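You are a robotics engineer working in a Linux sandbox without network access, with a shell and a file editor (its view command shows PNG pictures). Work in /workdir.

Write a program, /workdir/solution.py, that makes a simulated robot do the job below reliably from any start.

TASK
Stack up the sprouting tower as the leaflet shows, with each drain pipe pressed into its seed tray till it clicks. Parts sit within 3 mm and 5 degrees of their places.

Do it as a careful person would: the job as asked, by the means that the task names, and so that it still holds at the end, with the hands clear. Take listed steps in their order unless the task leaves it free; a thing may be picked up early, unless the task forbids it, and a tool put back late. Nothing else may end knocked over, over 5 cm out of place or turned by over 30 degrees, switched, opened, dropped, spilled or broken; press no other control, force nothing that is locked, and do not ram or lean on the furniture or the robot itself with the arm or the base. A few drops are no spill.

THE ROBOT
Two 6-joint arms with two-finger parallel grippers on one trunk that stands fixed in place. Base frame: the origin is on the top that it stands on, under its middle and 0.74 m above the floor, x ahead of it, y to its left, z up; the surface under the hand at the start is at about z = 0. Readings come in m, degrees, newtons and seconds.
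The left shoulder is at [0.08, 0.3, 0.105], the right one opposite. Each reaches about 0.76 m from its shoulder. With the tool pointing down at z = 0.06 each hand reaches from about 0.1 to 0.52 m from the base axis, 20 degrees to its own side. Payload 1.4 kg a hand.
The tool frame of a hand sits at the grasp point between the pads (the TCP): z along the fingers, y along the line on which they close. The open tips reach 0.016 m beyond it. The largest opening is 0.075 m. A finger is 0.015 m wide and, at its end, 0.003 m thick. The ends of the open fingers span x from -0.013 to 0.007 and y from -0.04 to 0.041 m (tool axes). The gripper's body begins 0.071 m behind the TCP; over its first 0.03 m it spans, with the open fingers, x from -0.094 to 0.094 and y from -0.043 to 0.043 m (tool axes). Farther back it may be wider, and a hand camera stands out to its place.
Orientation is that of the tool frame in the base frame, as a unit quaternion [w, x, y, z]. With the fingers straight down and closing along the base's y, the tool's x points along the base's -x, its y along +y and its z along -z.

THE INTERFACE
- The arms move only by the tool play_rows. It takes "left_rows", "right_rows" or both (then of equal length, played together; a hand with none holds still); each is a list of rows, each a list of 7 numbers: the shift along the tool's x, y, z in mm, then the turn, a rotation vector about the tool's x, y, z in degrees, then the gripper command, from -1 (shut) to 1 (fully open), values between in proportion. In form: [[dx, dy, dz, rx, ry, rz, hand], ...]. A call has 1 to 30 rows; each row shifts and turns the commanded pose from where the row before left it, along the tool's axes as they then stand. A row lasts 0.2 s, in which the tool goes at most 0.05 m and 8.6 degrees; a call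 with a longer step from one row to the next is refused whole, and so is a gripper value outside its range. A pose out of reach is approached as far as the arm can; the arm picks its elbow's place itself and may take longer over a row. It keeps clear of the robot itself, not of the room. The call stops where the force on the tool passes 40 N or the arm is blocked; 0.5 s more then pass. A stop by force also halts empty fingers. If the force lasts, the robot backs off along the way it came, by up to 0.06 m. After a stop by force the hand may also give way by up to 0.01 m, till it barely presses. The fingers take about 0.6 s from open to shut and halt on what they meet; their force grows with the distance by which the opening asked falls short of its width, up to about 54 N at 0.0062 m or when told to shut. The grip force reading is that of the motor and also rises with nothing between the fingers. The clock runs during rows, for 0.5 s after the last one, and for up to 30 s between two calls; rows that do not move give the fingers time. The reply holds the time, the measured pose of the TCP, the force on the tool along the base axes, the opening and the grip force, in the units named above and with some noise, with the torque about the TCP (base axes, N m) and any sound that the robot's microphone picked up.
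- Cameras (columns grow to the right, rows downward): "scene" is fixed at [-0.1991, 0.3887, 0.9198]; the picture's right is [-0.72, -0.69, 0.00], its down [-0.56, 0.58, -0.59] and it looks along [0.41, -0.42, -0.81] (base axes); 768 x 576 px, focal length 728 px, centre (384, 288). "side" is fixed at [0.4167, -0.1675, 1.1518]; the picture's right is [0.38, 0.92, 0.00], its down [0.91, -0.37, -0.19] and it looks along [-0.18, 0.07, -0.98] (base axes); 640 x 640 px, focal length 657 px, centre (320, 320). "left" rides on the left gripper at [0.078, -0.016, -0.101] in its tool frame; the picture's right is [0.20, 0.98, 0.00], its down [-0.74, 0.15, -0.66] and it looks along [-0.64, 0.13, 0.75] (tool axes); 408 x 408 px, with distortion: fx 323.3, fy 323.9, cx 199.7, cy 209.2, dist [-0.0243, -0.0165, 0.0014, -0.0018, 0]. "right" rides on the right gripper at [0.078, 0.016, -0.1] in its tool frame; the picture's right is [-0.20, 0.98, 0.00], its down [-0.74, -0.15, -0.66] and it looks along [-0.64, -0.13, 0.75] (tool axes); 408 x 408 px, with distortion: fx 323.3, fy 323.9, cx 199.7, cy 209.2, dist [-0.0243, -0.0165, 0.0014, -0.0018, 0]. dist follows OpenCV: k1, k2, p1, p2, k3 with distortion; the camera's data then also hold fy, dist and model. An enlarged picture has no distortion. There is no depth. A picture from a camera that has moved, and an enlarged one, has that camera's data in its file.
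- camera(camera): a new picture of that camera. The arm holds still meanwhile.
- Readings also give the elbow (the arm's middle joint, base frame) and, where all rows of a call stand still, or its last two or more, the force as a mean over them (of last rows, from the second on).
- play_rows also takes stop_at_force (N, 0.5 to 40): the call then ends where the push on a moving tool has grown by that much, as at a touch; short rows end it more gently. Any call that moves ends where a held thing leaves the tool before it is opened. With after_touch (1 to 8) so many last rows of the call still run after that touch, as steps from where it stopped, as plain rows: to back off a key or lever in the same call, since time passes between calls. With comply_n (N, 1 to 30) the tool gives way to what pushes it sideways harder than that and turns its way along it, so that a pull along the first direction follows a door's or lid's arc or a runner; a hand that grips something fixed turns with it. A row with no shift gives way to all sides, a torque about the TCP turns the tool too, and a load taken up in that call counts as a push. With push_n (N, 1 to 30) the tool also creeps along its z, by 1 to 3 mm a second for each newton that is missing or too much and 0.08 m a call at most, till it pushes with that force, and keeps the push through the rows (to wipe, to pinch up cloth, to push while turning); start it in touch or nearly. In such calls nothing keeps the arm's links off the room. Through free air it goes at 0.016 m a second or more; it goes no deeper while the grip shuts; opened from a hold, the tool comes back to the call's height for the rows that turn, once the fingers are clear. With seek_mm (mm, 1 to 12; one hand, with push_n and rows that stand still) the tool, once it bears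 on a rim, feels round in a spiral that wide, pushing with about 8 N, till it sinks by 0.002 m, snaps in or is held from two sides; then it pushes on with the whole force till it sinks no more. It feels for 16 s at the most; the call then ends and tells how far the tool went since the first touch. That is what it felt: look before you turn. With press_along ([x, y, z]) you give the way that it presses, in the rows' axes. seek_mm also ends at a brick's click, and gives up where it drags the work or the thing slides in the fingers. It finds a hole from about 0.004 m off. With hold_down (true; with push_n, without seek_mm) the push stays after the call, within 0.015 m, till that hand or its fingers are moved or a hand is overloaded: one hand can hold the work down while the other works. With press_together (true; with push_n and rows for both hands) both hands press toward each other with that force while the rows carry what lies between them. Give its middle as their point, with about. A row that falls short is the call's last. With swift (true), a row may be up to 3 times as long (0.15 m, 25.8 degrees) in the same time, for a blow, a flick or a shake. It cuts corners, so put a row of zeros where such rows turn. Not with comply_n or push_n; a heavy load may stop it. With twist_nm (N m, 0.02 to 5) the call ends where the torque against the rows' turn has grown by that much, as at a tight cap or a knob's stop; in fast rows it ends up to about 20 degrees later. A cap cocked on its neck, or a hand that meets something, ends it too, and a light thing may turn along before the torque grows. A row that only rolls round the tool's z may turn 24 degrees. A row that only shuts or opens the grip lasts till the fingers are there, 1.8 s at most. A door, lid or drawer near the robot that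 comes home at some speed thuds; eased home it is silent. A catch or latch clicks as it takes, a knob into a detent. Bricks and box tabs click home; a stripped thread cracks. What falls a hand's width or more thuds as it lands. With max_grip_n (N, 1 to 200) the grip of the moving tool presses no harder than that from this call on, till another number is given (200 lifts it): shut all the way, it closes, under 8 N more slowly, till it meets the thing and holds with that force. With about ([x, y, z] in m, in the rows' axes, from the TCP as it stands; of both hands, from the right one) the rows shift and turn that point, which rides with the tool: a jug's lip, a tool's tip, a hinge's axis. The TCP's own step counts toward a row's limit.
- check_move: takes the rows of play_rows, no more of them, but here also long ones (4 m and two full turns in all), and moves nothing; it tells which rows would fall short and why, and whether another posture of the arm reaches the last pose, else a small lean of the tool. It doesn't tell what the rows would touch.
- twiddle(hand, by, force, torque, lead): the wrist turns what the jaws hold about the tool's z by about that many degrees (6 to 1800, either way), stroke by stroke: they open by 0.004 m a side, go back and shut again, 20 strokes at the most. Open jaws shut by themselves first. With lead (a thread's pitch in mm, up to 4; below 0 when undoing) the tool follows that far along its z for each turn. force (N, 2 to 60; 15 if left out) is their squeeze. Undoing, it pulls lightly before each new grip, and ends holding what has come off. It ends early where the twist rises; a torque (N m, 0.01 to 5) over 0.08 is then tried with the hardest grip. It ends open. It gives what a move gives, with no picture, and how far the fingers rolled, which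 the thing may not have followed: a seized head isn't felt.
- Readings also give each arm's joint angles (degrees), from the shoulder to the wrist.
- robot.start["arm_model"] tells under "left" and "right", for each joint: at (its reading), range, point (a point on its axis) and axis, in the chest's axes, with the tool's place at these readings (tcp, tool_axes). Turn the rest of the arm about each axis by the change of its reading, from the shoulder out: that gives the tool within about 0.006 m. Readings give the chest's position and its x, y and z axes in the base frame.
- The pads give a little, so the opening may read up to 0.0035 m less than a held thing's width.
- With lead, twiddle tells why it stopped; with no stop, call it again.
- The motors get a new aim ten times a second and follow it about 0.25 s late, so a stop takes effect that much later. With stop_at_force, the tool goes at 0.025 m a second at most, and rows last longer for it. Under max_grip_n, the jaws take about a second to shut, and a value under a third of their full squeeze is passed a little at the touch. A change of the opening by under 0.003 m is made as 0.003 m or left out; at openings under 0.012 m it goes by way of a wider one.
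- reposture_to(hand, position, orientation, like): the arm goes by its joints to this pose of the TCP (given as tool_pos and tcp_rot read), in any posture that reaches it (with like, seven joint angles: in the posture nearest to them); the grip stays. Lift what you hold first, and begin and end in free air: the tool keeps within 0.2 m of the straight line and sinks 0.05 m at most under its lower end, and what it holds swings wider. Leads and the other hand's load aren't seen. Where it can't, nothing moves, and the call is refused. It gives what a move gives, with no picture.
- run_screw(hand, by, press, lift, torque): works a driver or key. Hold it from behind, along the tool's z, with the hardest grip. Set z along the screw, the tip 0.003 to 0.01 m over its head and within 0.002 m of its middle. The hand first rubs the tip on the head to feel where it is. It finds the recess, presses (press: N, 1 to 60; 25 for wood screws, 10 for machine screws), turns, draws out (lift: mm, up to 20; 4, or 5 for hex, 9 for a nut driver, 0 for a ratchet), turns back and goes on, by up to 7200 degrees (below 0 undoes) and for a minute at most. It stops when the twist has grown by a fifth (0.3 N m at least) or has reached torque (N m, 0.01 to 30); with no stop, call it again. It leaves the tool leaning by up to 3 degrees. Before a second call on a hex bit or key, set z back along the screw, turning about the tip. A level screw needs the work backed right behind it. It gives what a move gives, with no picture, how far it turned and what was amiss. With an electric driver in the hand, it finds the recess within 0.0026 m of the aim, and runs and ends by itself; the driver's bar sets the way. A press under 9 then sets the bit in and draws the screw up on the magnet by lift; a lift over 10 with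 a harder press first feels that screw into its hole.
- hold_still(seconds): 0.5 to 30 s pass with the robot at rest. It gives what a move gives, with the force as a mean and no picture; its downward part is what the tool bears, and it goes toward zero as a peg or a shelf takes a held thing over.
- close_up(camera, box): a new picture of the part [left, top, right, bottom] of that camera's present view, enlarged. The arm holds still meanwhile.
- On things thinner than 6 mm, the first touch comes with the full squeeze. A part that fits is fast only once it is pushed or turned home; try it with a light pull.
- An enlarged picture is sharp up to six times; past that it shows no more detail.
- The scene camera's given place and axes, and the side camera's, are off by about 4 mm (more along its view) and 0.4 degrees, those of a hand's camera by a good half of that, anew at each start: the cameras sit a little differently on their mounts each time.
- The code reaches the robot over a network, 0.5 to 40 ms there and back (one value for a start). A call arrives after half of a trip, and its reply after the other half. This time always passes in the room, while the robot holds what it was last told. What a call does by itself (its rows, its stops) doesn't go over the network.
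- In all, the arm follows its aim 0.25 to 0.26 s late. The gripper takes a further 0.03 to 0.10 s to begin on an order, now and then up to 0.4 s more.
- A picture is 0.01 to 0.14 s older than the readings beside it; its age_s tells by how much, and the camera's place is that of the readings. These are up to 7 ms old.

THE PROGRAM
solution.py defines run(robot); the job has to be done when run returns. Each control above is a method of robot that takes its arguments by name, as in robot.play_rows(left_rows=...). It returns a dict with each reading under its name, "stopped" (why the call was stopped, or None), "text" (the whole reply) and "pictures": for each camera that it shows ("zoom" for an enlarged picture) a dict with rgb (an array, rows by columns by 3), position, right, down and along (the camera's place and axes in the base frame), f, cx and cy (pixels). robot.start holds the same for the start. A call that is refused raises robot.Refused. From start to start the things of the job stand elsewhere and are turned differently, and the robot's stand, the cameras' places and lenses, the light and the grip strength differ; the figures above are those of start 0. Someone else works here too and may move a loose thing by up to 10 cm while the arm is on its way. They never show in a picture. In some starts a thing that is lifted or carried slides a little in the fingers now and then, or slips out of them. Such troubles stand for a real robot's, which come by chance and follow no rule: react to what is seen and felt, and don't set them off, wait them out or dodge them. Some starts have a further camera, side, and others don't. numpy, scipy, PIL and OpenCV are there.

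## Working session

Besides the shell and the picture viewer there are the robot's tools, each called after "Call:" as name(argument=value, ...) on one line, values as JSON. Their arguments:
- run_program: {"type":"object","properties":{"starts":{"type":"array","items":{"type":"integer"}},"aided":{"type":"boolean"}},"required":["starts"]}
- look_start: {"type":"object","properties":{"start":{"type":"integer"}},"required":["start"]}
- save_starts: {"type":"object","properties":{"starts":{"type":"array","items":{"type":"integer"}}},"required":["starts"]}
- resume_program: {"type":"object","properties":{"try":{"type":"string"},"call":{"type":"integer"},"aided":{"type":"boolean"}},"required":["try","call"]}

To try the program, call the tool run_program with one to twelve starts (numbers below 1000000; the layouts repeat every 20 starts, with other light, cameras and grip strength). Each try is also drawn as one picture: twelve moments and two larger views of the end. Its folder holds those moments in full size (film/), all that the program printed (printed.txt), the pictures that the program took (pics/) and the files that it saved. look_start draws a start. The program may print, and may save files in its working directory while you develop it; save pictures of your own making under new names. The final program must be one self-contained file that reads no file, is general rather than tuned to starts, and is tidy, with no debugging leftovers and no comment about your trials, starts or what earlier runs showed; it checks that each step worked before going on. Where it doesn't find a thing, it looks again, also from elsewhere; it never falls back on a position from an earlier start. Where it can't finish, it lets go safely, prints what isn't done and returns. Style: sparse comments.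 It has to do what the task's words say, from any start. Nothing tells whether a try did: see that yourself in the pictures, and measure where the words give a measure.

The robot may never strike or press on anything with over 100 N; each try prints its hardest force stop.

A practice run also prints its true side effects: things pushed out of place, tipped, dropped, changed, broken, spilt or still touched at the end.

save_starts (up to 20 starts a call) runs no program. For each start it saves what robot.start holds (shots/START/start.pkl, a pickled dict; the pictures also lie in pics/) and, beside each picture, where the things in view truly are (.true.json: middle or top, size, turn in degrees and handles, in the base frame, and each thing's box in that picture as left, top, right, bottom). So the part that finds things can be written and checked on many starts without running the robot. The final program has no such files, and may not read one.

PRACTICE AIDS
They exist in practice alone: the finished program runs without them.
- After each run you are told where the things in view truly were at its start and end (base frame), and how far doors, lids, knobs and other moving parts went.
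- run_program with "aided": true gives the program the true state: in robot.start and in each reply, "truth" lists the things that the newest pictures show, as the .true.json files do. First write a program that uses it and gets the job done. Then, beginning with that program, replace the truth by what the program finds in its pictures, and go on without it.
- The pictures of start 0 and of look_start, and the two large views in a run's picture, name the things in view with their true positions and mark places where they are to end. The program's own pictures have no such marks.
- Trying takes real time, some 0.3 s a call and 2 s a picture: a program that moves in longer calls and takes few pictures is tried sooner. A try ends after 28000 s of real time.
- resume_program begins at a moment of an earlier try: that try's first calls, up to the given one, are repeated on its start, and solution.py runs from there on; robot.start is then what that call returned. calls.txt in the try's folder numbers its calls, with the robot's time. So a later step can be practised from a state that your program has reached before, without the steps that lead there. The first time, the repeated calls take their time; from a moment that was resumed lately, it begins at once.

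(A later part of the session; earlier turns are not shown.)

View /tmp/m.png

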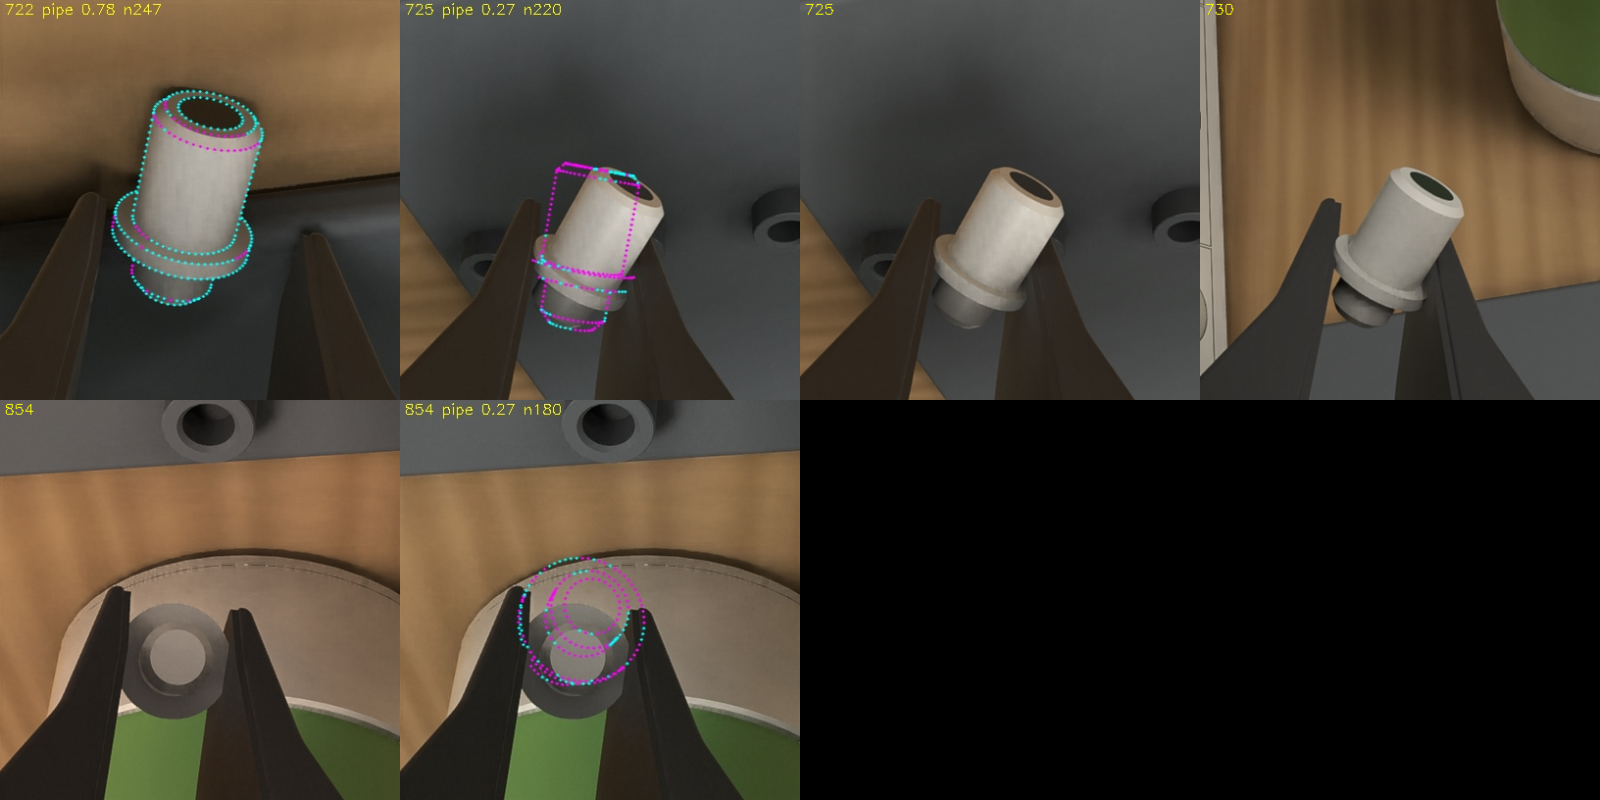

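```bash
cd /workdir; cat build.sh; wc -l src/*.py; ls; df -h /workdir | tail -1
```

```text
cd /workdir; if [ "$1" = final ]; then cat src/*.py | grep -v '^ *print(f\?"   ' > solution.py; else cat src/*.py dev/hook.py > solution.py; fi; python3 -m py_compile solution.py
   140 src/a_base.py
   214 src/b_shapes.py
   293 src/c_fit.py
   252 src/d_arm.py
   205 src/e_find.py
   226 src/f_plan.py
   180 src/g_room.py
   867 src/h_job.py
  2377 total
__pycache__
build.sh
dev
ev.sh
events.txt
mont.py
pics
runs
shots
show.py
solution.py
src
start0
/dev/vda        252G   24G   58G  29% /
```

```bash
cd /workdir; cat src/a_base.py src/b_shapes.py
```

```text
import contextlib
import functools
import itertools
import math
import numpy as np
import cv2
from scipy.sparse.csgraph import dijkstra
from scipy.spatial import ConvexHull
from scipy.spatial.distance import cdist
from scipy.spatial.transform import Rotation

UP = np.array([0.0, 0.0, 1.0])


def unit(v):
    v = np.asarray(v, float)
    return v / max(math.sqrt(v @ v), 1e-12)


def rot(axis, deg):
    return cv2.Rodrigues(unit(axis) * math.radians(deg))[0]


def rotvec(R):
    return np.degrees(Rotation.from_matrix(R).as_rotvec())


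def from_rotvec(v):
    return cv2.Rodrigues(np.radians(v))[0]


def pose(R, p):
    T = np.eye(4)
    T[:3, :3], T[:3, 3] = R, p
    return T


def translation(d):
    return pose(np.eye(3), d)


def inv(T):
    return pose(T[:3, :3].T, -T[:3, :3].T @ T[:3, 3])


def apply(T, p):
    return np.asarray(p) @ T[:3, :3].T + T[:3, 3]


def angle(a, b):
    return math.degrees(math.acos(max(-1.0, min(1.0, float(unit(a) @ unit(b))))))


def leeway(size, *more):
    """Errors to allow for, as columns: `size` every way, and more along the given vectors."""
    return np.column_stack([size * np.eye(3), *more])


def gauge(errors):
    """The matrix that measures a vector in units of a leeway."""
    return np.linalg.inv(np.linalg.cholesky(errors @ errors.T))


def heading(deg):
    return np.array([math.cos(math.radians(deg)), math.sin(math.radians(deg)), 0.0])


def bearing(v):
    return math.degrees(math.atan2(v[1], v[0]))


def wrap(deg):
    return (deg + 180.0) % 360.0 - 180.0


def tool_axes(yaw, lean=0.0):
    """Fingers down with the hand facing `yaw`, then swung `lean` degrees that way."""
    return rot(UP, yaw) @ rot([0, 1, 0], -lean) @ np.diag([-1.0, 1.0, -1.0])


# ---------------------------------------------------------------- kinematics

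SHOULDER_R, SHOULDER_Z, UPPER, FORE, FORE_RISE = 0.02, 0.105, 0.264, 0.245, 0.06
WRIST_DROP, WRIST_IN_TOOL = 0.074, np.array([-0.044, 0.0, -0.1663])
Q_LOW = np.array([-148.0, -88.0, 2.0, -88.0, -88.0, -118.0])
Q_HIGH = np.array([148.0, 118.0, 175.0, 88.0, 88.0, 118.0])


def arm_base(side):
    return np.array([0.06, 0.3 if side == "left" else -0.3, 0.0])


def forward(side, q):
    """The tool's pose, and the points that the links run through, for joint angles q."""
    y = [0, 1, 0]
    R = rot(UP, q[0])
    shoulder = arm_base(side) + R @ [SHOULDER_R, 0, SHOULDER_Z]
    R = R @ rot(y, q[1])
    elbow = shoulder + R @ [0, 0, UPPER]
    R = R @ rot(y, q[2] - 90)
    knee = elbow + R @ [0.05, 0, FORE_RISE]
    wrist = elbow + R @ [FORE, 0, FORE_RISE]
    R = R @ rot(y, q[3] - 90)
    hand = wrist + R @ [0, 0, -WRIST_DROP]
    motor = hand + R @ [0.068, 0, 0]
    R = R @ rot([1, 0, 0], q[4]) @ rot(UP, q[5]) @ np.diag([-1.0, 1.0, -1.0])
    return pose(R, hand - R @ WRIST_IN_TOOL), np.array([shoulder, elbow, knee, wrist, hand, motor])


def inverse(side, T):
    """Joint angles for a tool pose, and how many degrees are left to the nearest limit."""
    R = T[:3, :3]
    w = T[:3, 3] + R @ WRIST_IN_TOOL - arm_base(side)
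    q0 = math.atan2(w[1], w[0])
    c, s = math.cos(q0), math.sin(q0)
    M = np.array([[c, s, 0], [-s, c, 0], [0, 0, 1]]) @ R * [-1.0, 1.0, -1.0]
    q4 = math.asin(max(-1.0, min(1.0, -M[1, 2])))
    pitch = math.atan2(M[0, 2], M[2, 2])
    q5 = math.atan2(M[1, 0], M[1, 1])
    r = math.hypot(w[0], w[1]) + WRIST_DROP * math.sin(pitch) - SHOULDER_R
    z = w[2] + WRIST_DROP * math.cos(pitch) - SHOULDER_Z
    fore = math.hypot(FORE, FORE_RISE)
    cos_bend = (r * r + z * z - UPPER ** 2 - fore ** 2) / (2 * UPPER * fore)
    bend = math.acos(max(-1.0, min(1.0, cos_bend)))
    q1 = math.atan2(r, z) - math.atan2(fore * math.sin(bend), UPPER + fore * math.cos(bend))
    q2 = bend + math.atan2(FORE_RISE, FORE)
    q = np.degrees([q0, q1, q2, pitch + math.pi - q1 - q2, q4, q5])
    q[3] = wrap(q[3])
    stretch = math.degrees(bend) - 22.0 if cos_bend < 1 else -22.0 - 300 * (cos_bend - 1)
    return q, min(float(np.min(np.minimum(q - Q_LOW, Q_HIGH - q))), stretch)


def jacobian(side, q, point):
    """Shift of a point that rides with the tool (m) and turn of the tool (degrees), per degree of each joint."""
    T, (shoulder, elbow, _, wrist, hand, _) = forward(side, q)
    across = heading(q[0] + 90)
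    swing = rot(across, q[1] + q[2] + q[3] - 180) @ heading(q[0])
    axes = np.array([UP, across, across, across, swing, -T[:3, 2]])
    levers = point - np.array([arm_base(side), shoulder, elbow, wrist, hand, hand])
    return np.vstack([np.cross(axes, levers).T * math.pi / 180, axes.T])


# ---------------------------------------------------------------- shapes

class Shape:
    """A solid of revolution; the outline runs anticlockwise in (radius, height), in mm.

    A third number marks a corner that shows as a line on the surface, and gives its weight.
    """

    def __init__(self, name, colour, outline):
        self.name, self.colour = name, colour
        self.a = np.array([v[:2] for v in outline], float) * 1e-3
        self.b = np.roll(self.a, -1, 0)
        self.crease = np.array([v[2] if len(v) > 2 else 0.0 for v in outline])
        d = self.b - self.a
        self.normal = np.c_[d[:, 1], -d[:, 0]] / np.linalg.norm(d, axis=1)[:, None]
        self.radius, self.low, self.high = self.a[:, 0].max(), self.a[:, 1].min(), self.a[:, 1].max()
        self.middle = np.array([0, 0, (self.low + self.high) / 2])
        self.extent = math.hypot(self.radius, (self.high - self.low) / 2)
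        self.small = self.extent < 0.03
        self.flat = np.abs(d[:, 1]) < 1e-9
        self.side = ~self.flat & (self.a[:, 0] + self.b[:, 0] > 0)

    def first_hit(self, eye, points):
        """Where the rays from eye meet the solid, as a fraction of the way to the points."""
        D = points - eye
        dz = np.where(np.abs(D[:, 2]) < 1e-9, 1e-9, D[:, 2])[:, None]
        a, b = self.a[self.flat], self.b[self.flat]
        t = (a[:, 1] - eye[2]) / dz
        r = np.hypot(eye[0] + t * D[:, :1], eye[1] + t * D[:, 1:2])
        ok = (t > 0) & (r >= np.minimum(a[:, 0], b[:, 0])) & (r <= np.maximum(a[:, 0], b[:, 0]))
        best = np.where(ok, t, np.inf).min(1)
        a, b = self.a[self.side], self.b[self.side]
        k = (b[:, 0] - a[:, 0]) / (b[:, 1] - a[:, 1])
        r0, dr = a[:, 0] + k * (eye[2] - a[:, 1]), k * dz
        qa = (D[:, :2] ** 2).sum(1)[:, None] - dr ** 2
        qa = np.where(np.abs(qa) < 1e-14, 1e-14, qa)
        qb = (D[:, :2] @ eye[:2])[:, None] - r0 * dr
        disc = qb ** 2 - qa * (eye[:2] @ eye[:2] - r0 ** 2)
        root = np.sqrt(np.maximum(disc, 0))
        for t in ((-qb - root) / qa, (-qb + root) / qa):
            z = eye[2] + t * dz
            ok = (disc > 0) & (t > 0) & (z >= np.minimum(a[:, 1], b[:, 1])) & (z <= np.maximum(a[:, 1], b[:, 1]))
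            best = np.minimum(best, np.where(ok, t, np.inf).min(1))
        return best

    def distance(self, points):
        rz = np.c_[np.hypot(points[:, 0], points[:, 1]), points[:, 2]]
        real = self.flat | self.side
        a, d = self.a[real], (self.b - self.a)[real]
        gap = rz[:, None] - a
        gap = gap - d * np.clip((gap * d).sum(2) / (d * d).sum(1), 0, 1)[..., None]
        low, high = np.minimum(a[:, 1], a[:, 1] + d[:, 1]), np.maximum(a[:, 1], a[:, 1] + d[:, 1])
        wall = a[:, 0] + (rz[:, 1:] - a[:, 1]) * d[:, 0] / np.where(high > low, d[:, 1], 1)
        within = ((rz[:, 1:] >= low) & (rz[:, 1:] < high) & (wall > rz[:, :1])).sum(1) % 2
        return np.sqrt((gap ** 2).sum(2).min(1)) * (1 - 2 * within)

    def rings(self, n=20):
        t = np.linspace(0, 2 * np.pi, n, endpoint=False)
        return np.vstack([np.c_[r * np.cos(t), r * np.sin(t), np.full(n, z)] for r, z in self.a])

    def contours(self, eye, step):
        """Edges seen from eye: points, tangents, outward normals, weights, and which lie on the outline."""
        parts = []
        for i, (r, z) in enumerate(self.a):
            n0, n1 = self.normal[i - 1], self.normal[i]
            convex = n0[0] * n1[1] - n0[1] * n1[0] > 0
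            if r < 1e-4 or not (convex or self.crease[i]):
                continue
            n = max(12, int(2 * np.pi * r / step))
            phi = (np.arange(n) + 0.5) * 2 * np.pi / n
            c, s, zero = np.cos(phi), np.sin(phi), np.zeros(n)
            dr, dz = eye[0] * c + eye[1] * s - r, eye[2] - z
            f0, f1 = n0[0] * dr + n0[1] * dz > 0, n1[0] * dr + n1[1] * dz > 0
            w = np.where(f0 & f1, self.crease[i], ((f0 ^ f1) & convex) * 1.0)
            m = n0 + n1
            parts.append(np.c_[r * c, r * s, zero + z, -s, c, zero, m[0] * c, m[0] * s, zero + m[1], w, f0 ^ f1])
        rho, toward = math.hypot(eye[0], eye[1]), math.atan2(eye[1], eye[0])
        for a, b, (nr, nz) in zip(self.a, self.b, self.normal):
            n = int(round(np.linalg.norm(b - a) / step))
            if nr < 0.3 or n == 0 or abs(a[0] * nr - nz * (eye[2] - a[1])) >= nr * rho:
                continue
            half = math.acos((a[0] * nr - nz * (eye[2] - a[1])) / (nr * rho))
            rz = a + ((np.arange(n) + 0.5) / n)[:, None] * (b - a)
            for phi in (toward - half, toward + half):
                c, s = math.cos(phi), math.sin(phi)
                rest = [-nz * c, -nz * s, nr, nr * c, nr * s, nz, 1.0, 1.0]
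                parts.append(np.c_[rz[:, 0] * c, rz[:, 0] * s, rz[:, 1], np.tile(rest, (n, 1))])
        E = np.vstack(parts)
        E = E[E[:, 9] > 0]
        ray = E[:, :3] - eye
        out = np.cross(ray, E[:, 3:6])
        out *= (np.sign((out * E[:, 6:9]).sum(1)) / np.maximum(np.linalg.norm(out, axis=1), 1e-12))[:, None]
        hit = self.first_hit(eye, E[:, :3] + out * 6e-5)
        seen = hit > 1 - 6e-4 / np.linalg.norm(ray, axis=1)
        return E[seen, :3], E[seen, 3:6], out[seen], E[seen, 9], np.isinf(hit[seen]) & (E[seen, 10] > 0)


class Body:
    """A shape at a pose; the turn about its own axis has no meaning."""

    def __init__(self, shape, T):
        self.shape, self.T, self.extent = shape, T, shape.extent

    @property
    def origin(self):
        return self.T[:3, 3]

    @property
    def axis(self):
        return self.T[:3, 2]

    @property
    def middle(self):
        return apply(self.T, self.shape.middle)

    def at(self, height):
        return self.origin + self.axis * height

    def moved(self, T):
        return Body(self.shape, T @ self.T)

    def first_hit(self, eye, points):
        back = inv(self.T)
        return self.shape.first_hit(apply(back, eye), apply(back, points))

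    def distance(self, points):
        return self.shape.distance((points - self.origin) @ self.T[:3, :3])


def turn_onto(a, b):
    axis = np.cross(a, b)
    return rot(axis if np.linalg.norm(axis) > 1e-9 else np.cross(a, [0.6, 0.8, 0.01]), angle(a, b))


def body_at(shape, point, axis=UP, height=0.0):
    """A body whose axis passes through point, at that height above its origin."""
    return Body(shape, pose(turn_onto(UP, axis), np.asarray(point) - unit(axis) * height))


class Convex:
    def __init__(self, points, planes=None):
        self.points = np.asarray(points, float)
        self.planes = np.unique(ConvexHull(self.points).equations.round(6), axis=0) if planes is None else planes
        self.middle = self.points.mean(0)
        self.extent = np.linalg.norm(self.points - self.middle, axis=1).max()

    def moved(self, T, margin=0.0):
        normals = self.planes[:, :3] @ T[:3, :3].T
        return Convex(apply(T, self.points), np.c_[normals, self.planes[:, 3] - normals @ T[:3, 3] - margin])

    def first_hit(self, eye, points):
        slope = (points - eye) @ self.planes[:, :3].T
        slope = np.where(np.abs(slope) < 1e-12, 1e-12, slope)
        t = -(self.planes[:, :3] @ eye + self.planes[:, 3]) / slope
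        enter, leave = np.where(slope < 0, t, 0).max(1), np.where(slope > 0, t, np.inf).min(1)
        return np.where(enter < leave, enter, np.inf)

    def distance(self, points):
        return (points @ self.planes[:, :3].T + self.planes[:, 3]).max(1)


def box(x, y, z):
    corners = [(a, b, c) for a in x for b in y for c in z]
    return Convex(corners, np.c_[np.vstack([-np.eye(3), np.eye(3)]), [x[0], y[0], z[0], -x[1], -y[1], -z[1]]])


@functools.lru_cache(maxsize=None)
def rod(length, radius):
    rings = ((-0.9 * radius, 0.55), (-0.3 * radius, 1.08), (length + 0.3 * radius, 1.08), (length + 0.9 * radius, 0.55))
    return Convex([heading(a) * radius * r + UP * z for z, r in rings for a in range(0, 360, 45)])


def bar(a, b, radius):
    d = np.subtract(b, a)
    return rod(round(math.sqrt(d @ d), 3), radius).moved(pose(turn_onto(UP, d), a))


# A finger in sections: z, its extent in x, and its inner and outer face in y (mm).
FINGER = np.array([(16, -5, 7, 0, 2.5), (-10, -30, 7, 0, 7), (-33, -50, 7, 0.5, 17), (-46, -76, 7, 1, 25), (-62, -94, 7, 1, 26)])
FINGER_PIECES = [Convex([(x * 1e-3, y * 1e-3, s[0] * 1e-3) for s in pair for x in s[1:3] for y in s[3:5]])
                 for pair in zip(FINGER, FINGER[1:])]
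PALM = box((-0.096, 0.008), (-0.05, 0.05), (-0.09, -0.06))
MOTORS = box((-0.08, -0.008), (-0.036, 0.036), (-0.21, -0.09))
CAMERA_MOUNT = box((0.0, 0.1), (-0.03, 0.03), (-0.125, -0.095))


def hand_solids(T, opening, margin=0.0):
    sides = [T @ pose(np.diag([1.0, s, 1.0]), [0, s * opening / 2, 0]) for s in (1, -1)]
    return [piece.moved(S, margin) for S in sides for piece in FINGER_PIECES] + [PALM.moved(T, margin)]


def arm_solids(side, q, opening, margin=0.0):
    T, joints = forward(side, q)
    joints = [arm_base(side), *joints]
    links = [bar(a, b, 0.042 + margin) for a, b in zip(joints, joints[1:])]
    return links + [MOTORS.moved(T, margin), CAMERA_MOUNT.moved(T, margin)] + hand_solids(T, opening, margin)


BASIN = Shape("basin", "white", [(0, 0), (57, 0), (60, 3), (60, 45.5, 0.2), (59.5, 46, 0.3), (56, 46, 0.2), (55, 45, 0.3),
                                 (55, 6.5, 0.1), (0, 6.5)])
TRAY_OUTLINE = [(5, 0), (51.5, 0, 0.1), (53.5, 2, 0.1), (53.5, 8), (58, 8), (58, 48, 0.4), (55.6, 48, 0.3), (55, 47.2, 0.2),
                (55, 11.7), (8.9, 11.7, 0.1), (8.9, 16, 0.4), (6.1, 16, 0.4), (5, 14.6, 0.4)]
TRAY = Shape("tray", "green", TRAY_OUTLINE)
PIPE = Shape("pipe", "white", [(0, 0), (3.4, 0, 0.4), (4.82, 1.6, 0.3), (4.82, 7, 0.2), (8.03, 7, 0.5), (8.03, 9, 0.5),
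                               (6.03, 9, 0.3), (6.03, 22, 0.15), (5, 23.1, 0.3), (3.55, 23.1, 0.7), (3.55, 12), (0, 12)])
MESH = Shape("mesh", "white", [(13.7, 0), (53.5, 0, 0.2), (53.5, 5, 0.2), (17, 5), (17, 18, 0.5), (14.9, 18, 0.2), (13.7, 16.8, 0.3)])
HUB = Shape("hub", "white", [(13.7, 0), (14, 0), (17, 5), (17, 18, 0.5), (14.9, 18, 0.2), (13.7, 16.8, 0.3)])
BELL = Shape("bell", "red", [(0, 0), (0, 22), (10.7, 22), (10.7, 0.8, 0.3), (13.05, 0.8, 0.3), (13.05, 21.9, 0.3), (11.95, 25, 0.3),
                             (0, 25)])
STACKS = [Shape("stack", "green", [(5, 8 - 40 * n), (58, 8 - 40 * n), *TRAY_OUTLINE[5:]]) for n in range(3)]
LID = Shape("lid", "dark green", [(0, 8), (50.5, 8), (50.5, 0), (52, 0, 0.1), (53.5, 2, 0.1), (53.5, 8), (58, 8, 0.2),
                                  (58, 10.5, 0.2), (12, 14.5, 0.2), (12, 30, 0.4), (10, 32, 0.4), (0, 32)])
```

```bash
cd /workdir; cat src/c_fit.py src/d_arm.py
```

```text
# ---------------------------------------------------------------- fitting shapes to pictures

WOOD = np.array([1.28, 1.0, 0.685])


def ramp(x, low, high):
    return np.clip((x - low) / (high - low), 0.0, 1.0)


def colour_match(rgb, colour):
    r, g, b = rgb[..., 0], rgb[..., 1], rgb[..., 2]
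    top = np.maximum(np.maximum(r, g), b) + 6.0
    if colour == "red":
        return ramp((r - np.maximum(g, b)) / top, 0.33, 0.5)
    if colour == "white":
        return ramp((top - 6.0 - np.minimum(np.minimum(r, g), b)) / top, 0.38, 0.26)
    return ramp((g - np.maximum(r, b)) / top, 0.06, 0.16)


def white_balance(rgb):
    """The gains that give the table's wood, the warmest large patch in a picture, its usual colour."""
    rgb = cv2.blur(np.float32(rgb), (5, 5)) + 1
    rgb = rgb[rgb[..., 1] > min(40, np.median(rgb[..., 1]))]
    warmth = np.log(rgb[:, 0] / rgb[:, 2])
    cool, warm = np.percentile(warmth, [25, 95])
    wood = rgb[warmth >= (cool + warm) / 2]
    return WOOD / np.median(wood / wood[:, 1:2], 0) if warm - cool > 0.35 else np.ones(3)


class View:
    """A picture without distortion, from a camera at T."""

    def __init__(self, picture, T, hiders=()):
        self.rgb = np.ascontiguousarray(picture["rgb"], np.float32)
        self.T, self.eye, self.hiders = T, T[:3, 3], list(hiders)
        self.f, self.centre = float(picture["f"]), np.array([picture["cx"], picture["cy"]], float)
        self.size = np.array(self.rgb.shape[1::-1], float)

    def project(self, points):
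        c = (np.asarray(points) - self.eye) @ self.T[:3, :3]
        return self.centre + self.f * c[..., :2] / np.maximum(c[..., 2:], 1e-3)

    def depth(self, points):
        return (np.asarray(points) - self.eye) @ self.T[:3, 2]

    def ray(self, uv):
        xy = (np.asarray(uv, float) - self.centre) / self.f
        return np.concatenate([xy, np.ones_like(xy[..., :1])], -1) @ self.T[:3, :3].T

    def on_level(self, uv, z):
        d = self.ray(uv)
        return self.eye + d * (z - self.eye[2]) / np.minimum(d[..., 2:], -1e-3)

    def inside(self, uv, border=0.0):
        return np.all((uv > border) & (uv < self.size - border), -1)

    def sample(self, uv, image=None):
        uv = np.asarray(uv, np.float32) - 0.5
        return cv2.remap(self.rgb if image is None else image, uv[..., 0], uv[..., 1], cv2.INTER_LINEAR,
                         borderMode=cv2.BORDER_REPLICATE)


class Edges:
    """A body's visible edges in some views, and the picture edges that lie across each of them."""

    def __init__(self, body, views, others, reach, count, plain=False):
        others = others(body) if callable(others) else others
        self.join([self.gather(body, v, others, reach, count, plain) for v in views])

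    def join(self, rows):
        rows = [r for r in rows if r is not None]
        self.n = 0
        if rows:
            self.uv, self.normal, self.J, self.weight, self.outer, self.at, self.strength = map(np.concatenate, zip(*rows))
            self.n = len(self.uv)

    @staticmethod
    def gather(body, view, others, reach, count, plain):
        shape, R = body.shape, body.T[:3, :3]
        depth = view.depth(body.middle)
        if depth < 0.02:
            return None
        span = min(shape.extent, 0.6 * view.size.max() * depth / view.f)
        step = max(span * 16 / count, 2.5 * depth / view.f)
        P, _, out, weight, outer = shape.contours(apply(inv(body.T), view.eye), step)
        P, out = apply(body.T, P), out @ R.T
        uv = view.project(P)
        keep = view.inside(uv, 4) & (view.depth(P) > 0.02)
        for other in list(others) + view.hiders:
            if keep.any():
                hit = other.first_hit(view.eye, P[keep] + out[keep] * 2e-4)
                if isinstance(other, Body) and other.shape.colour[-5:] == shape.colour[-5:]:
                    outer[keep] &= np.isinf(hit)
                keep[keep] = hit > 0.997
        if keep.sum() < 3:
            return None
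        P, out, uv, weight, outer = P[keep], out[keep], uv[keep], weight[keep], outer[keep]
        normal = out @ view.T[:3, :2]
        size = np.linalg.norm(normal, axis=1)[:, None]
        normal /= size
        move = out * view.f / (view.depth(P)[:, None] * size)
        J = np.c_[move, np.cross(P - body.middle, move) @ R[:, :2]]

        offsets = np.arange(-reach - 4, reach + 5)
        line = uv[:, None] + normal[:, None] * offsets[None, :, None]
        along = normal[:, None, ::-1] * [1.3, -1.3]
        strip = (view.sample(line) + view.sample(line + along) + view.sample(line - along)) / 3
        ahead, behind = 0.6 * strip[:, 4:-2] + 0.4 * strip[:, 5:-1], 0.6 * strip[:, 2:-4] + 0.4 * strip[:, 1:-5]
        rise = np.linalg.norm(ahead - behind, axis=2)
        level = (ahead + behind).mean(2) / 2 + 40.0
        left, mid, right = rise[:, :-2], rise[:, 1:-1], rise[:, 2:]
        peak = (mid > left) & (mid >= right) & view.inside(line[:, 4:-4], 2)
        at = offsets[4:-4] + np.clip(0.5 * (left - right) / np.minimum(left - 2 * mid + right, -1e-6), -0.5, 0.5)
        contrast = (mid / level[:, 1:-1]) ** 2
        strength = peak * contrast / (contrast + 0.09 ** 2)
        if not plain:
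            inner, beyond = (strip[:, 1:-7] + strip[:, 2:-6]) / 2, (strip[:, 7:-1] + strip[:, 8:]) / 2
            own, there = colour_match(inner, shape.colour), colour_match(beyond, shape.colour)
            if shape.colour == "white":
                there = there * ramp(beyond.mean(2) / (inner.mean(2) + 1), 0.7, 0.95)
            strength *= (0.15 + 0.85 * own) * np.where(outer[:, None], 1 - 0.6 * there, 0.3 + 0.7 * colour_match(beyond, shape.colour))
        best = np.argsort(-strength, 1)[:, :min(10, 2 + reach // 3)]
        return uv, normal, J, weight, outer, np.take_along_axis(at, best, 1), np.take_along_axis(strength, best, 1)

    def search(self, root, offset, reach, rng):
        """The shifts that fit best, by annealed sampling; root is a square root of the prior's covariance."""
        grid = np.arange(-reach - 1, reach + 1.1, 0.5)
        A = self.J @ root
        spread, V = np.linalg.eigh(A.T @ A / self.n)
        spread = np.sqrt(np.maximum(spread, 1e-12))
        centre = np.linalg.solve(root, -offset)
        seeds, blur = np.zeros((1, len(root))), reach / 2.2
        while blur > 0.7:
            tries = np.repeat(seeds, 1200 // len(seeds), 0)
            tries = np.vstack([seeds, tries + (rng.standard_normal(tries.shape) * np.minimum(1.0, 0.8 * blur / spread)) @ V.T])
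            blur /= 1.7
            table = (self.strength[:, :, None] * np.exp(-0.5 * ((grid - self.at[:, :, None]) / max(blur, 0.8)) ** 2)).max(1)
            table = (table * self.weight[:, None]).astype(np.float32)
            index = np.clip(((tries @ A.T - grid[0]) * 2 + 0.5).astype(np.int32), 0, len(grid) - 1)
            score = table.ravel()[index + np.arange(self.n) * len(grid)].sum(1) / self.weight.sum()
            score -= 0.004 * ((tries - centre) ** 2).sum(1)
            seeds = tries[np.argsort(-score)[:24]]
        chosen = [seeds[0]]
        for s in seeds:
            if len(chosen) < 4 and all(np.abs(A @ (s - c)).mean() > 1.0 for c in chosen):
                chosen.append(s)
        return [root @ s for s in chosen]

    def polish(self, x, information, offset):
        for blur in (1.6, 1.2, 1.0, 0.8, 0.8, 0.8):
            gap = self.at - (self.J @ x)[:, None]
            like = self.strength * np.exp(-0.5 * (gap / blur) ** 2)
            k = like.argmax(1)[:, None]
            gap, like = np.take_along_axis(gap, k, 1)[:, 0], np.take_along_axis(like, k, 1)[:, 0]
            w = like * self.weight / 1.5 ** 2
            H = self.J.T @ (self.J * w[:, None]) + information
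            x = x + np.linalg.solve(H, self.J.T @ (w * gap) - information @ (x + offset))
        return (like * self.weight).sum() / self.weight.sum(), x, H


def nudged(body, x):
    R = Rotation.from_rotvec(body.T[:3, :2] @ x[3:]).as_matrix() @ body.T[:3, :3]
    return Body(body.shape, pose(R, body.middle + x[:3] - R @ body.shape.middle))


def fit(guess, views, shift, tilt, others=(), plain=False, count=260):
    """Lay a body on the pictures, starting from a guess that is off by about shift (m) and tilt (degrees).

    Either may be a matrix whose columns are the errors to expect. A plain fit goes by edges of any colour.
    The others may hide the body; a function gives them if they move with it.
    The result carries score (the share of its edges that were found), seen (their number) and doubt (m).
    """
    rng, prior = np.random.default_rng(0), np.zeros((5, 5))
    shift, tilt = np.dot(np.eye(3), shift), np.radians(np.dot(guess.T[:3, :2].T, tilt))
    prior[:3, :3], prior[3:, 3:] = shift @ shift.T, tilt @ tilt.T
    information, root = np.linalg.inv(prior), np.linalg.cholesky(prior)
    scale = max(v.f / max(v.depth(guess.middle), 0.05) for v in views)
    error = np.linalg.norm(shift, 2) + 0.6 * guess.shape.extent * np.linalg.norm(tilt, 2)
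    reach = int(np.clip(2.2 * error * scale, 5, 60))
    body, offset = Body(guess.shape, guess.T), np.zeros(5)
    body.score, body.seen, body.support, body.doubt = 0.0, 0, 0.0, 1.0
    for reach in (reach, max(5, reach // 3), 4, 3):
        edges = Edges(body, views, others, reach, count, plain)
        if edges.n < 12:
            body.score = 0.0
            break
        starts = edges.search(root, offset, reach, rng) if reach > 4 else [np.zeros(5)]
        results = [edges.polish(x, information, offset) for x in starts]
        score, x, H = max(results, key=lambda r: r[0] - 0.004 * (r[1] + offset) @ information @ (r[1] + offset))
        body, offset = nudged(body, x), offset + x
        body.score, body.seen, body.support = score, edges.n, (score - 0.3) * edges.weight.sum()
        body.covariance = np.linalg.inv(H)
        body.doubt = math.sqrt(np.linalg.eigvalsh(body.covariance[:3, :3])[-1])
    return body


class StackEdges(Edges):
    """The edges of several bodies; each has a matrix that gives its share of a common motion."""

    def __init__(self, bodies, shares, views, others, reach):
        rows = [(self.gather(b, v, [o for o in bodies + others if o is not b], reach, 220, True), share)
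                for b, share in zip(bodies, shares) for v in views]
        self.join([(*r[:2], r[2] @ share, *r[3:]) for r, share in rows if r is not None])


def fit_stack(bodies, views, others):
    """Fit bodies that stand on one another, the topmost first: they keep their heights, and each has a little play.

    Gives the bodies and the support for them.
    """
    R, shares = bodies[0].T[:3, :2], []
    for k, body in enumerate(bodies):
        share = np.eye(5, 3 + 2 * len(bodies))
        share[:3, 3:5] = np.cross(R.T, body.middle - bodies[0].middle).T
        share[:3, 5:5 + 2 * k] = np.tile(R, k)
        shares.append(share)
    root = np.diag([0.002] * 3 + [math.radians(1)] * 2 + [0.0008] * (2 * len(bodies) - 2))
    information, offset, rng = np.linalg.inv(root @ root), np.zeros(len(root)), np.random.default_rng(0)
    for reach in (9, 4, 3):
        edges = StackEdges(bodies, shares, views, others(bodies[0]), reach)
        if edges.n < 12:
            return bodies, 0.0
        starts = edges.search(root, offset, reach, rng) if reach > 4 else [0 * offset]
        score, x, _ = max((edges.polish(x, information, offset) for x in starts), key=lambda r: r[0])
        bodies, offset = [nudged(b, share @ x) for b, share in zip(bodies, shares)], offset + x
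    return bodies, (score - 0.3) * edges.weight.sum()


def track(body, views, shift, tilt, others=()):
    """A fit from a good guess. Glossy rims take on the colours round them, so colour doesn't count here."""
    return fit(body, views, shift, tilt, others, True)


def likeliest(fits):
    return max(fits, key=lambda b: b.support)


def ranged(body, view, shares, shift, tilt, others=()):
    """The likeliest of the fits that start from several distances, each farther by a share of the guessed one."""
    return likeliest(track(body.moved(translation(d)), [view], shift, tilt, others) for d in np.outer(shares, body.middle - view.eye))


def slide(view, bodies, others=()):
    """The turn of the camera, of up to 8 degrees, that lays the bodies' outlines on the borders of their colours."""
    scale, score = view.f / view.depth(bodies[0].middle), 0.0
    turns = np.dstack(np.meshgrid(*[np.linspace(-0.14, 0.14, 41)] * 2)).reshape(-1, 2)
    for body in bodies:
        edges = Edges(body, [view], [b for b in [*bodies, *others] if b is not body], 3, 260)
        if edges.n and edges.outer.any():
            mask = cv2.GaussianBlur(colour_match(view.rgb, body.shape.colour), (0, 0), 0.003 * scale)
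            uv, step = edges.uv[edges.outer] + view.f * turns[:, None], 0.004 * scale * edges.normal[edges.outer]
            score += (view.sample(uv - step, mask) - view.sample(uv + step, mask)).sum(1)
    u, v = turns[np.argmax(score * np.exp(-0.5 * (turns ** 2).sum(1) / 0.16 ** 2))]
    at = view.project(bodies[0].middle)
    R = turn_onto(view.ray(at), view.ray(at + view.f * np.array([u, v])))
    return pose(R, view.eye - R @ view.eye)


def refind(body, view, others=(), bulk=None):
    """A fit from a rough guess, first by the colour of the bulk that the body is part of.

    An inner rim may pass for the outer one, so other distances are tried too.
    """
    rough = [fit(Body(bulk or body.shape, body.T), [view], leeway(0.005, view.T[:3, :2] * s), 4, others) for s in (0.004, 0.012)]
    seen = Body(body.shape, likeliest(fit(b, [view], 0.003, 2, others) for b in rough).T)
    return ranged(seen, view, (0, -0.013, 0.013, -0.026, 0.026, -0.05), 0.0015, 2, others)


def scan(view, body, span, count=6):
    """Fits of a body that may be off by `span` across the line of sight, from where the edges run most like its own."""
    image = cv2.GaussianBlur(view.rgb, (0, 0), 1.2)
    gx, gy = (cv2.Sobel(image, cv2.CV_32F, *d, scale=0.5) for d in ((1, 0), (0, 1)))
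    field = np.dstack([(gx * gx - gy * gy).sum(2), (2 * gx * gy).sum(2)])
    field /= ((gx * gx + gy * gy).sum(2) + (0.1 * (image.mean(2) + 40)) ** 2)[..., None]
    ray, found = body.middle - view.eye, []
    field = cv2.GaussianBlur(field, (0, 0), 0.0005 * view.f / view.depth(body.middle))
    shifts = np.dstack(np.meshgrid(*[np.linspace(-span / 3, span / 3, 29)] * 2)).reshape(-1, 2)
    for x, y, farther in itertools.product((-1, 0, 1), (-1, 0, 1), (-0.1, 0, 0.1)):
        guess = body.moved(translation(view.T[:3, :2] @ [x, y] * span * 2 / 3 + ray * farther))
        edges = Edges(guess, [view], (), 3, 160, True)
        if edges.n > 20:
            nx, ny = edges.normal.T
            seen = view.sample(edges.uv + shifts[:, None] * view.f / view.depth(guess.middle), field)
            score = (seen * np.c_[nx * nx - ny * ny, 2 * nx * ny]).sum(2) @ edges.weight / math.sqrt(edges.weight.sum())
            found += [(score[k], guess.moved(translation(view.T[:3, :2] @ shifts[k]))) for k in np.argsort(-score)[:40]]
    chosen = []
    for _, guess in sorted(found, key=lambda f: -f[0]):
        if len(chosen) < count and all(angle(guess.middle - view.eye, c.middle - view.eye) > 1.2 for c in chosen):
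            chosen.append(guess)
    fits = [track(track(guess, [view], leeway(0.001, unit(ray) * 0.006), 5), [view], 0.001, 2) for guess in chosen]
    return sorted(fits, key=lambda b: -b.support)


# ---------------------------------------------------------------- one arm

OPEN = 0.075
STICTION = np.array([0.3, 0.7, 1.0, 0.9, 0.7, 0.8])
SAG = np.array([0.0, 0.6, 2.0, 0.6, 0.0, 0.0])  # how much more it may take to raise a joint
JITTER = np.array([0.12, 0.18, 0.18, 0.12, 0.1, 0.1])
LAG = np.array([0.0, 0.0, 0.0, 0.44, 0.44, 0.44])
JOINT_SETS = [[j for j in range(6) if k >> j & 1] for k in range(1, 64)]


class Setback(Exception):
    """A step went wrong in a way that a fresh look and another try may put right."""


def friction(side, q):
    """How far below and above each joint its aim must usually lie for it to slip; that grows with the weight it bears."""
    T, joints = forward(side, q)
    wrist, tool = (np.array([joints[3], T[:3, 3]]) - arm_base(side)) @ heading(q[0])
    band = np.array([-STICTION, STICTION])
    band[:, 1] += np.array([-3.6, 1.7]) * max(wrist - 0.13, 0)
    band[0, 3] -= 3 * max(tool - wrist - 0.04, 0)
    return band


def between(A, B, s):
    turn = from_rotvec(rotvec(A[:3, :3].T @ B[:3, :3]) * s)
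    return pose(A[:3, :3] @ turn, A[:3, 3] + (B[:3, 3] - A[:3, 3]) * s)


def shifted(T, d):
    return pose(T[:3, :3], T[:3, 3] + d)


def swung(side, T, point, shift):
    """The pose T, shifted, and tipped about a point of the tool by as much as leaves the elbow as it was."""
    q, goal = inverse(side, T)[0], shifted(T, shift)
    pivot, most = apply(goal, point), 300 * np.linalg.norm(shift)

    def tipped(deg):
        R = rot(heading(q[0] + 90), deg)
        return pose(R, pivot - R @ pivot) @ goal

    a, b = (inverse(side, tipped(deg))[0][2] - q[2] for deg in (0, 1))
    return tipped(np.clip(a / (a - b or 1), -most, most))


def steps_between(A, B, shift, turn):
    return max(np.linalg.norm(B[:3, 3] - A[:3, 3]) / shift, np.linalg.norm(rotvec(A[:3, :3].T @ B[:3, :3])) / turn)


def line(A, B, shift=0.012, turn=3.0):
    n = max(1, math.ceil(steps_between(A, B, shift, turn)))
    return [between(A, B, (i + 1) / n) for i in range(n)]


def camera_pose(picture):
    axes = np.array([picture["right"], picture["down"], picture["along"]], float).T
    return pose(Rotation.from_matrix(axes).as_matrix(), picture["position"])


class Link:
    """The line to the robot. An arm at rest creeps a little, so every reply is read for both arms."""

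    def __init__(self, robot):
        self.robot, self.start, self.arms, self.clicked = robot, robot.start, [], False

    def call(self, control, **arguments):
        try:
            reply = getattr(self.robot, control)(**arguments)
        except self.robot.Refused as refusal:
            raise Setback(f"{control} was refused: {refusal}")
        self.clicked |= any(sound in str(reply.get("heard")) for sound in ("snap", "click"))
        if control != "close_up":
            for arm in self.arms:
                arm.read(reply)
        return reply


class Camera:
    """offset is how far things appear in it from where the room's map has them."""

    def __init__(self, link, name):
        picture = link.start["pictures"][name]
        self.link, self.name, self.offset = link, name, np.zeros(3)
        self.lens = {k: picture[k] for k in ("f", "cx", "cy", "rgb")}
        self.T, self.gains = camera_pose(picture), white_balance(picture["rgb"])

    def picture(self, points):
        """A picture of the part of the view that shows these points, or of all of it."""
        view = View(self.lens, self.T)
        low, high = np.zeros(2), view.size
        if points is not None:
            uv = view.project(points)
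            half = np.clip(((uv.max(0) - uv.min(0)) / view.size).max() / 2, 1 / 12, 1 / 2) * view.size
            middle = np.clip((uv.max(0) + uv.min(0)) / 2, half, view.size - half)
            low, high = middle - half, middle + half
        picture = self.link.call("close_up", camera=self.name, box=[int(round(v)) for v in (*low, *high)])["pictures"]["zoom"]
        return {**picture, "rgb": picture["rgb"] * self.gains}

    def look(self, points=None, hiders=()):
        return View(self.picture(points), self.T, hiders)


class Arm:
    """Moves one arm in spite of its joints' friction: each joint is aimed past its goal by what it takes to slip.

    held is the part in the fingers, in the tool's frame, and goes counts the tries made with it;
    exit is the shift that takes the hand out of a tight place.
    """

    def __init__(self, link, side):
        self.link, self.side, self.camera = link, side, Camera(link, side)
        self.read(link.start)
        link.arms.append(self)
        self.aim, self.grip = self.T, 1.0
        self.mount = inv(self.T) @ self.camera.T
        self.bias = np.zeros((2, 6))
        self.offset, self.tower_offset, self.blind = np.zeros(3), None, 0.005
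        self.hold = self.held = self.exit = None
        self.goes = 0

    def read(self, reply):
        w, x, y, z = reply[self.side + "_tcp_rot"]
        self.T = pose(Rotation.from_quat([x, y, z, w]).as_matrix(), reply[self.side + "_tool_pos"])
        a, s = reply[self.side + "_joint angles"], 1 if self.side == "right" else -1
        self.q = np.array([s * a[0], a[1], a[3], a[4], s * (90 - a[5]), -s * a[6]], float)
        self.opening = reply[self.side + "_grip_width"]

    def sync(self):
        """Make the aim known again, by setting it to where the tool is."""
        x, y, z, w = map(float, Rotation.from_matrix(self.T[:3, :3]).as_quat())
        self.aim = self.T
        with contextlib.suppress(Setback):
            self.link.call("reposture_to", hand=self.side, position=self.T[:3, 3].tolist(), orientation=[w, x, y, z])

    def play(self, aims, grips=None, **options):
        rows, poses, last = [], [], self.aim
        for i, aim in enumerate(aims):
            for T in line(last, aim, 0.048, 8.3):
                step, last = inv(last) @ T, T
                rows.append([*map(float, step[:3, 3] * 1e3), *map(float, rotvec(step[:3, :3])),
                             self.grip if grips is None else float(grips[i])])
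                poses.append(T)
        self.grip = rows[-1][6]
        size = math.ceil(len(rows) / math.ceil(len(rows) / 30))
        for i in range(0, len(rows), size):
            reply = self.link.call("play_rows", **{self.side + "_rows": rows[i:i + size]}, **options)
            self.aim = poses[i:i + size][-1]
            if reply["stopped"] or "out of reach" in reply["text"]:
                self.sync()
                if reply["stopped"] or len(rows) > 3:
                    raise Setback(f"the {self.side} arm stopped: {reply['stopped'] or 'out of reach'}")

    def lead(self):
        return inverse(self.side, self.aim)[0] - self.q

    def slip(self, q=None):
        return friction(self.side, self.q if q is None else q) + self.bias

    def follow(self, path, rest=1):
        """Go through a list of joint angles, one for each row; each joint is on the point of slipping before it moves."""
        path, lead, aims = np.array([self.q, *path]), np.clip(self.lead(), *self.slip()), []
        for k, q in enumerate(path):
            ahead = path[k:] - path[max(k - 1, 0)]
            coming = ahead[(np.abs(ahead) > 0.08).argmax(0), range(6)]
            down, up = self.slip(q)
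            lead = np.where(coming > 0.08, up, np.where(coming < -0.08, down, lead))
            lag = LAG * (path[min(k + 1, len(path) - 1)] - q)
            aims.append(forward(self.side, np.clip(q + lead + lag, Q_LOW, Q_HIGH))[0])
        self.play(aims + aims[-1:] * rest)

    def sweep(self, corners):
        path = []
        for a, b in zip(corners, corners[1:]):
            n = int(np.abs((b - a) * [1, 1, 0.9, 0.8, 0.7, 0.6]).max() / 3.5) + 2
            path += [a + (b - a) * (1 - math.cos(math.pi * (k + 1) / n)) / 2 for k in range(n)]
        self.follow(path, 2)

    def glide(self, goal, shift=0.012, free=True):
        before, path = self.q, [inverse(self.side, T)[0] for T in line(self.T, goal, shift, shift * 250)]
        self.follow(path, 2)
        if free and np.abs(path[-1] - self.q).max() < 0.6:
            self.learn(before, 0.4)

    def learn(self, before, least):
        lead, usual, moved = self.lead(), friction(self.side, self.q), self.q - before
        for j in np.flatnonzero((np.abs(moved) > least) & (moved * (lead - self.slip().mean(0)) > 0)):
            way = int(moved[j] > 0)
            self.bias[way, j] = np.clip((self.bias[way, j] + lead[j] - usual[way, j]) / 2, -0.6 - SAG[j] / 2, 0.6)

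    def nudge(self, e, J):
        """A small step against the error e, by the joints that will do it most surely; J is their effect on it."""
        before, lead, slip, options = self.q, self.lead(), self.slip(), []
        for js in JOINT_SETS:
            change = np.zeros(6)
            change[js] = np.linalg.solve(J[:, js].T @ J[:, js] + 0.05 * np.eye(len(js)), J[:, js].T @ e)
            way = np.sign(change)
            slack = np.maximum(way * (np.where(way > 0, slip[1], slip[0]) - lead) - 1.3 * JITTER, 0) * np.abs(way)
            noise = (J ** 2).sum(0) * (JITTER * np.where(slack > 0.1, 1, 0.6)) ** 2
            options.append((((e - J @ change) ** 2).sum() + 0.5 * noise[js].sum() + 0.05 * change @ change, js, way * slack + 0.75 * change))
        low, high = friction(self.side, before)
        lead = np.clip(lead + min(options, key=lambda o: o[0])[2], np.minimum(low, slip[0]) - 1.2 - SAG, np.maximum(high, slip[1]) + 1.2)
        self.play([forward(self.side, np.clip(before + lead, Q_LOW, Q_HIGH))[0]])
        self.learn(before, 0.15)

    def error(self, goal, point):
        return np.r_[apply(goal, point) - apply(self.T, point), rotvec(goal[:3, :3] @ self.T[:3, :3].T)]

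    def settle(self, goal, point, tolerance, turn, tries=9):
        """Bring a point of the tool to its place at the goal."""
        W = np.eye(6) / turn
        W[:3, :3] = gauge(tolerance)
        for _ in range(tries):
            e = W @ self.error(goal, point)
            if max(np.linalg.norm(e[:3]), np.linalg.norm(e[3:])) < 1:
                return
            self.nudge(e, W @ jacobian(self.side, self.q, apply(self.T, point)))

    def creep(self, place, way, point, tolerance, turn):
        """Take a point of the tool to a place, along a line that runs that way; False if something holds it up.

        The elbow stays still, for it would set off with a jerk.
        """
        start, shift = self.T, place - apply(self.T, point)
        for left in np.linspace(shift @ way, 0, max(math.ceil(shift @ way / 0.0023), 1) + 1)[1:]:
            goal = swung(self.side, start, point, shift - way * left)
            self.settle(goal, point, tolerance, turn, 4 if left else 6)
            if self.error(goal, point)[:3] @ way > 0.0025:
                return False
        return True

    def relax(self):
        """Take the strain off the joints, so that they stay where they are."""
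        self.play(line(self.aim, forward(self.side, np.clip(self.q + self.slip().mean(0), Q_LOW, Q_HIGH))[0], 0.02, 6.0))

    def set_opening(self, opening, **options):
        self.grip = float(np.clip(2 * opening / OPEN - 1, -1, 1))
        self.play([self.aim], **options)

    def look(self, points=None, hiders=()):
        self.camera.T = self.T @ self.mount
        picture = self.camera.picture(points)
        return View(picture, self.T @ self.mount, [*hand_solids(self.T, self.opening, self.blind), *hiders])


def hull(body, margin):
    """Points round a body, for framing it in a picture."""
    a = np.linspace(0, 2 * np.pi, 12, endpoint=False)
    r, s = body.shape.radius + margin, body.shape
    return apply(body.T, [(r * math.cos(t), r * math.sin(t), z) for t in a for z in (s.low - margin, s.high + margin)])
```

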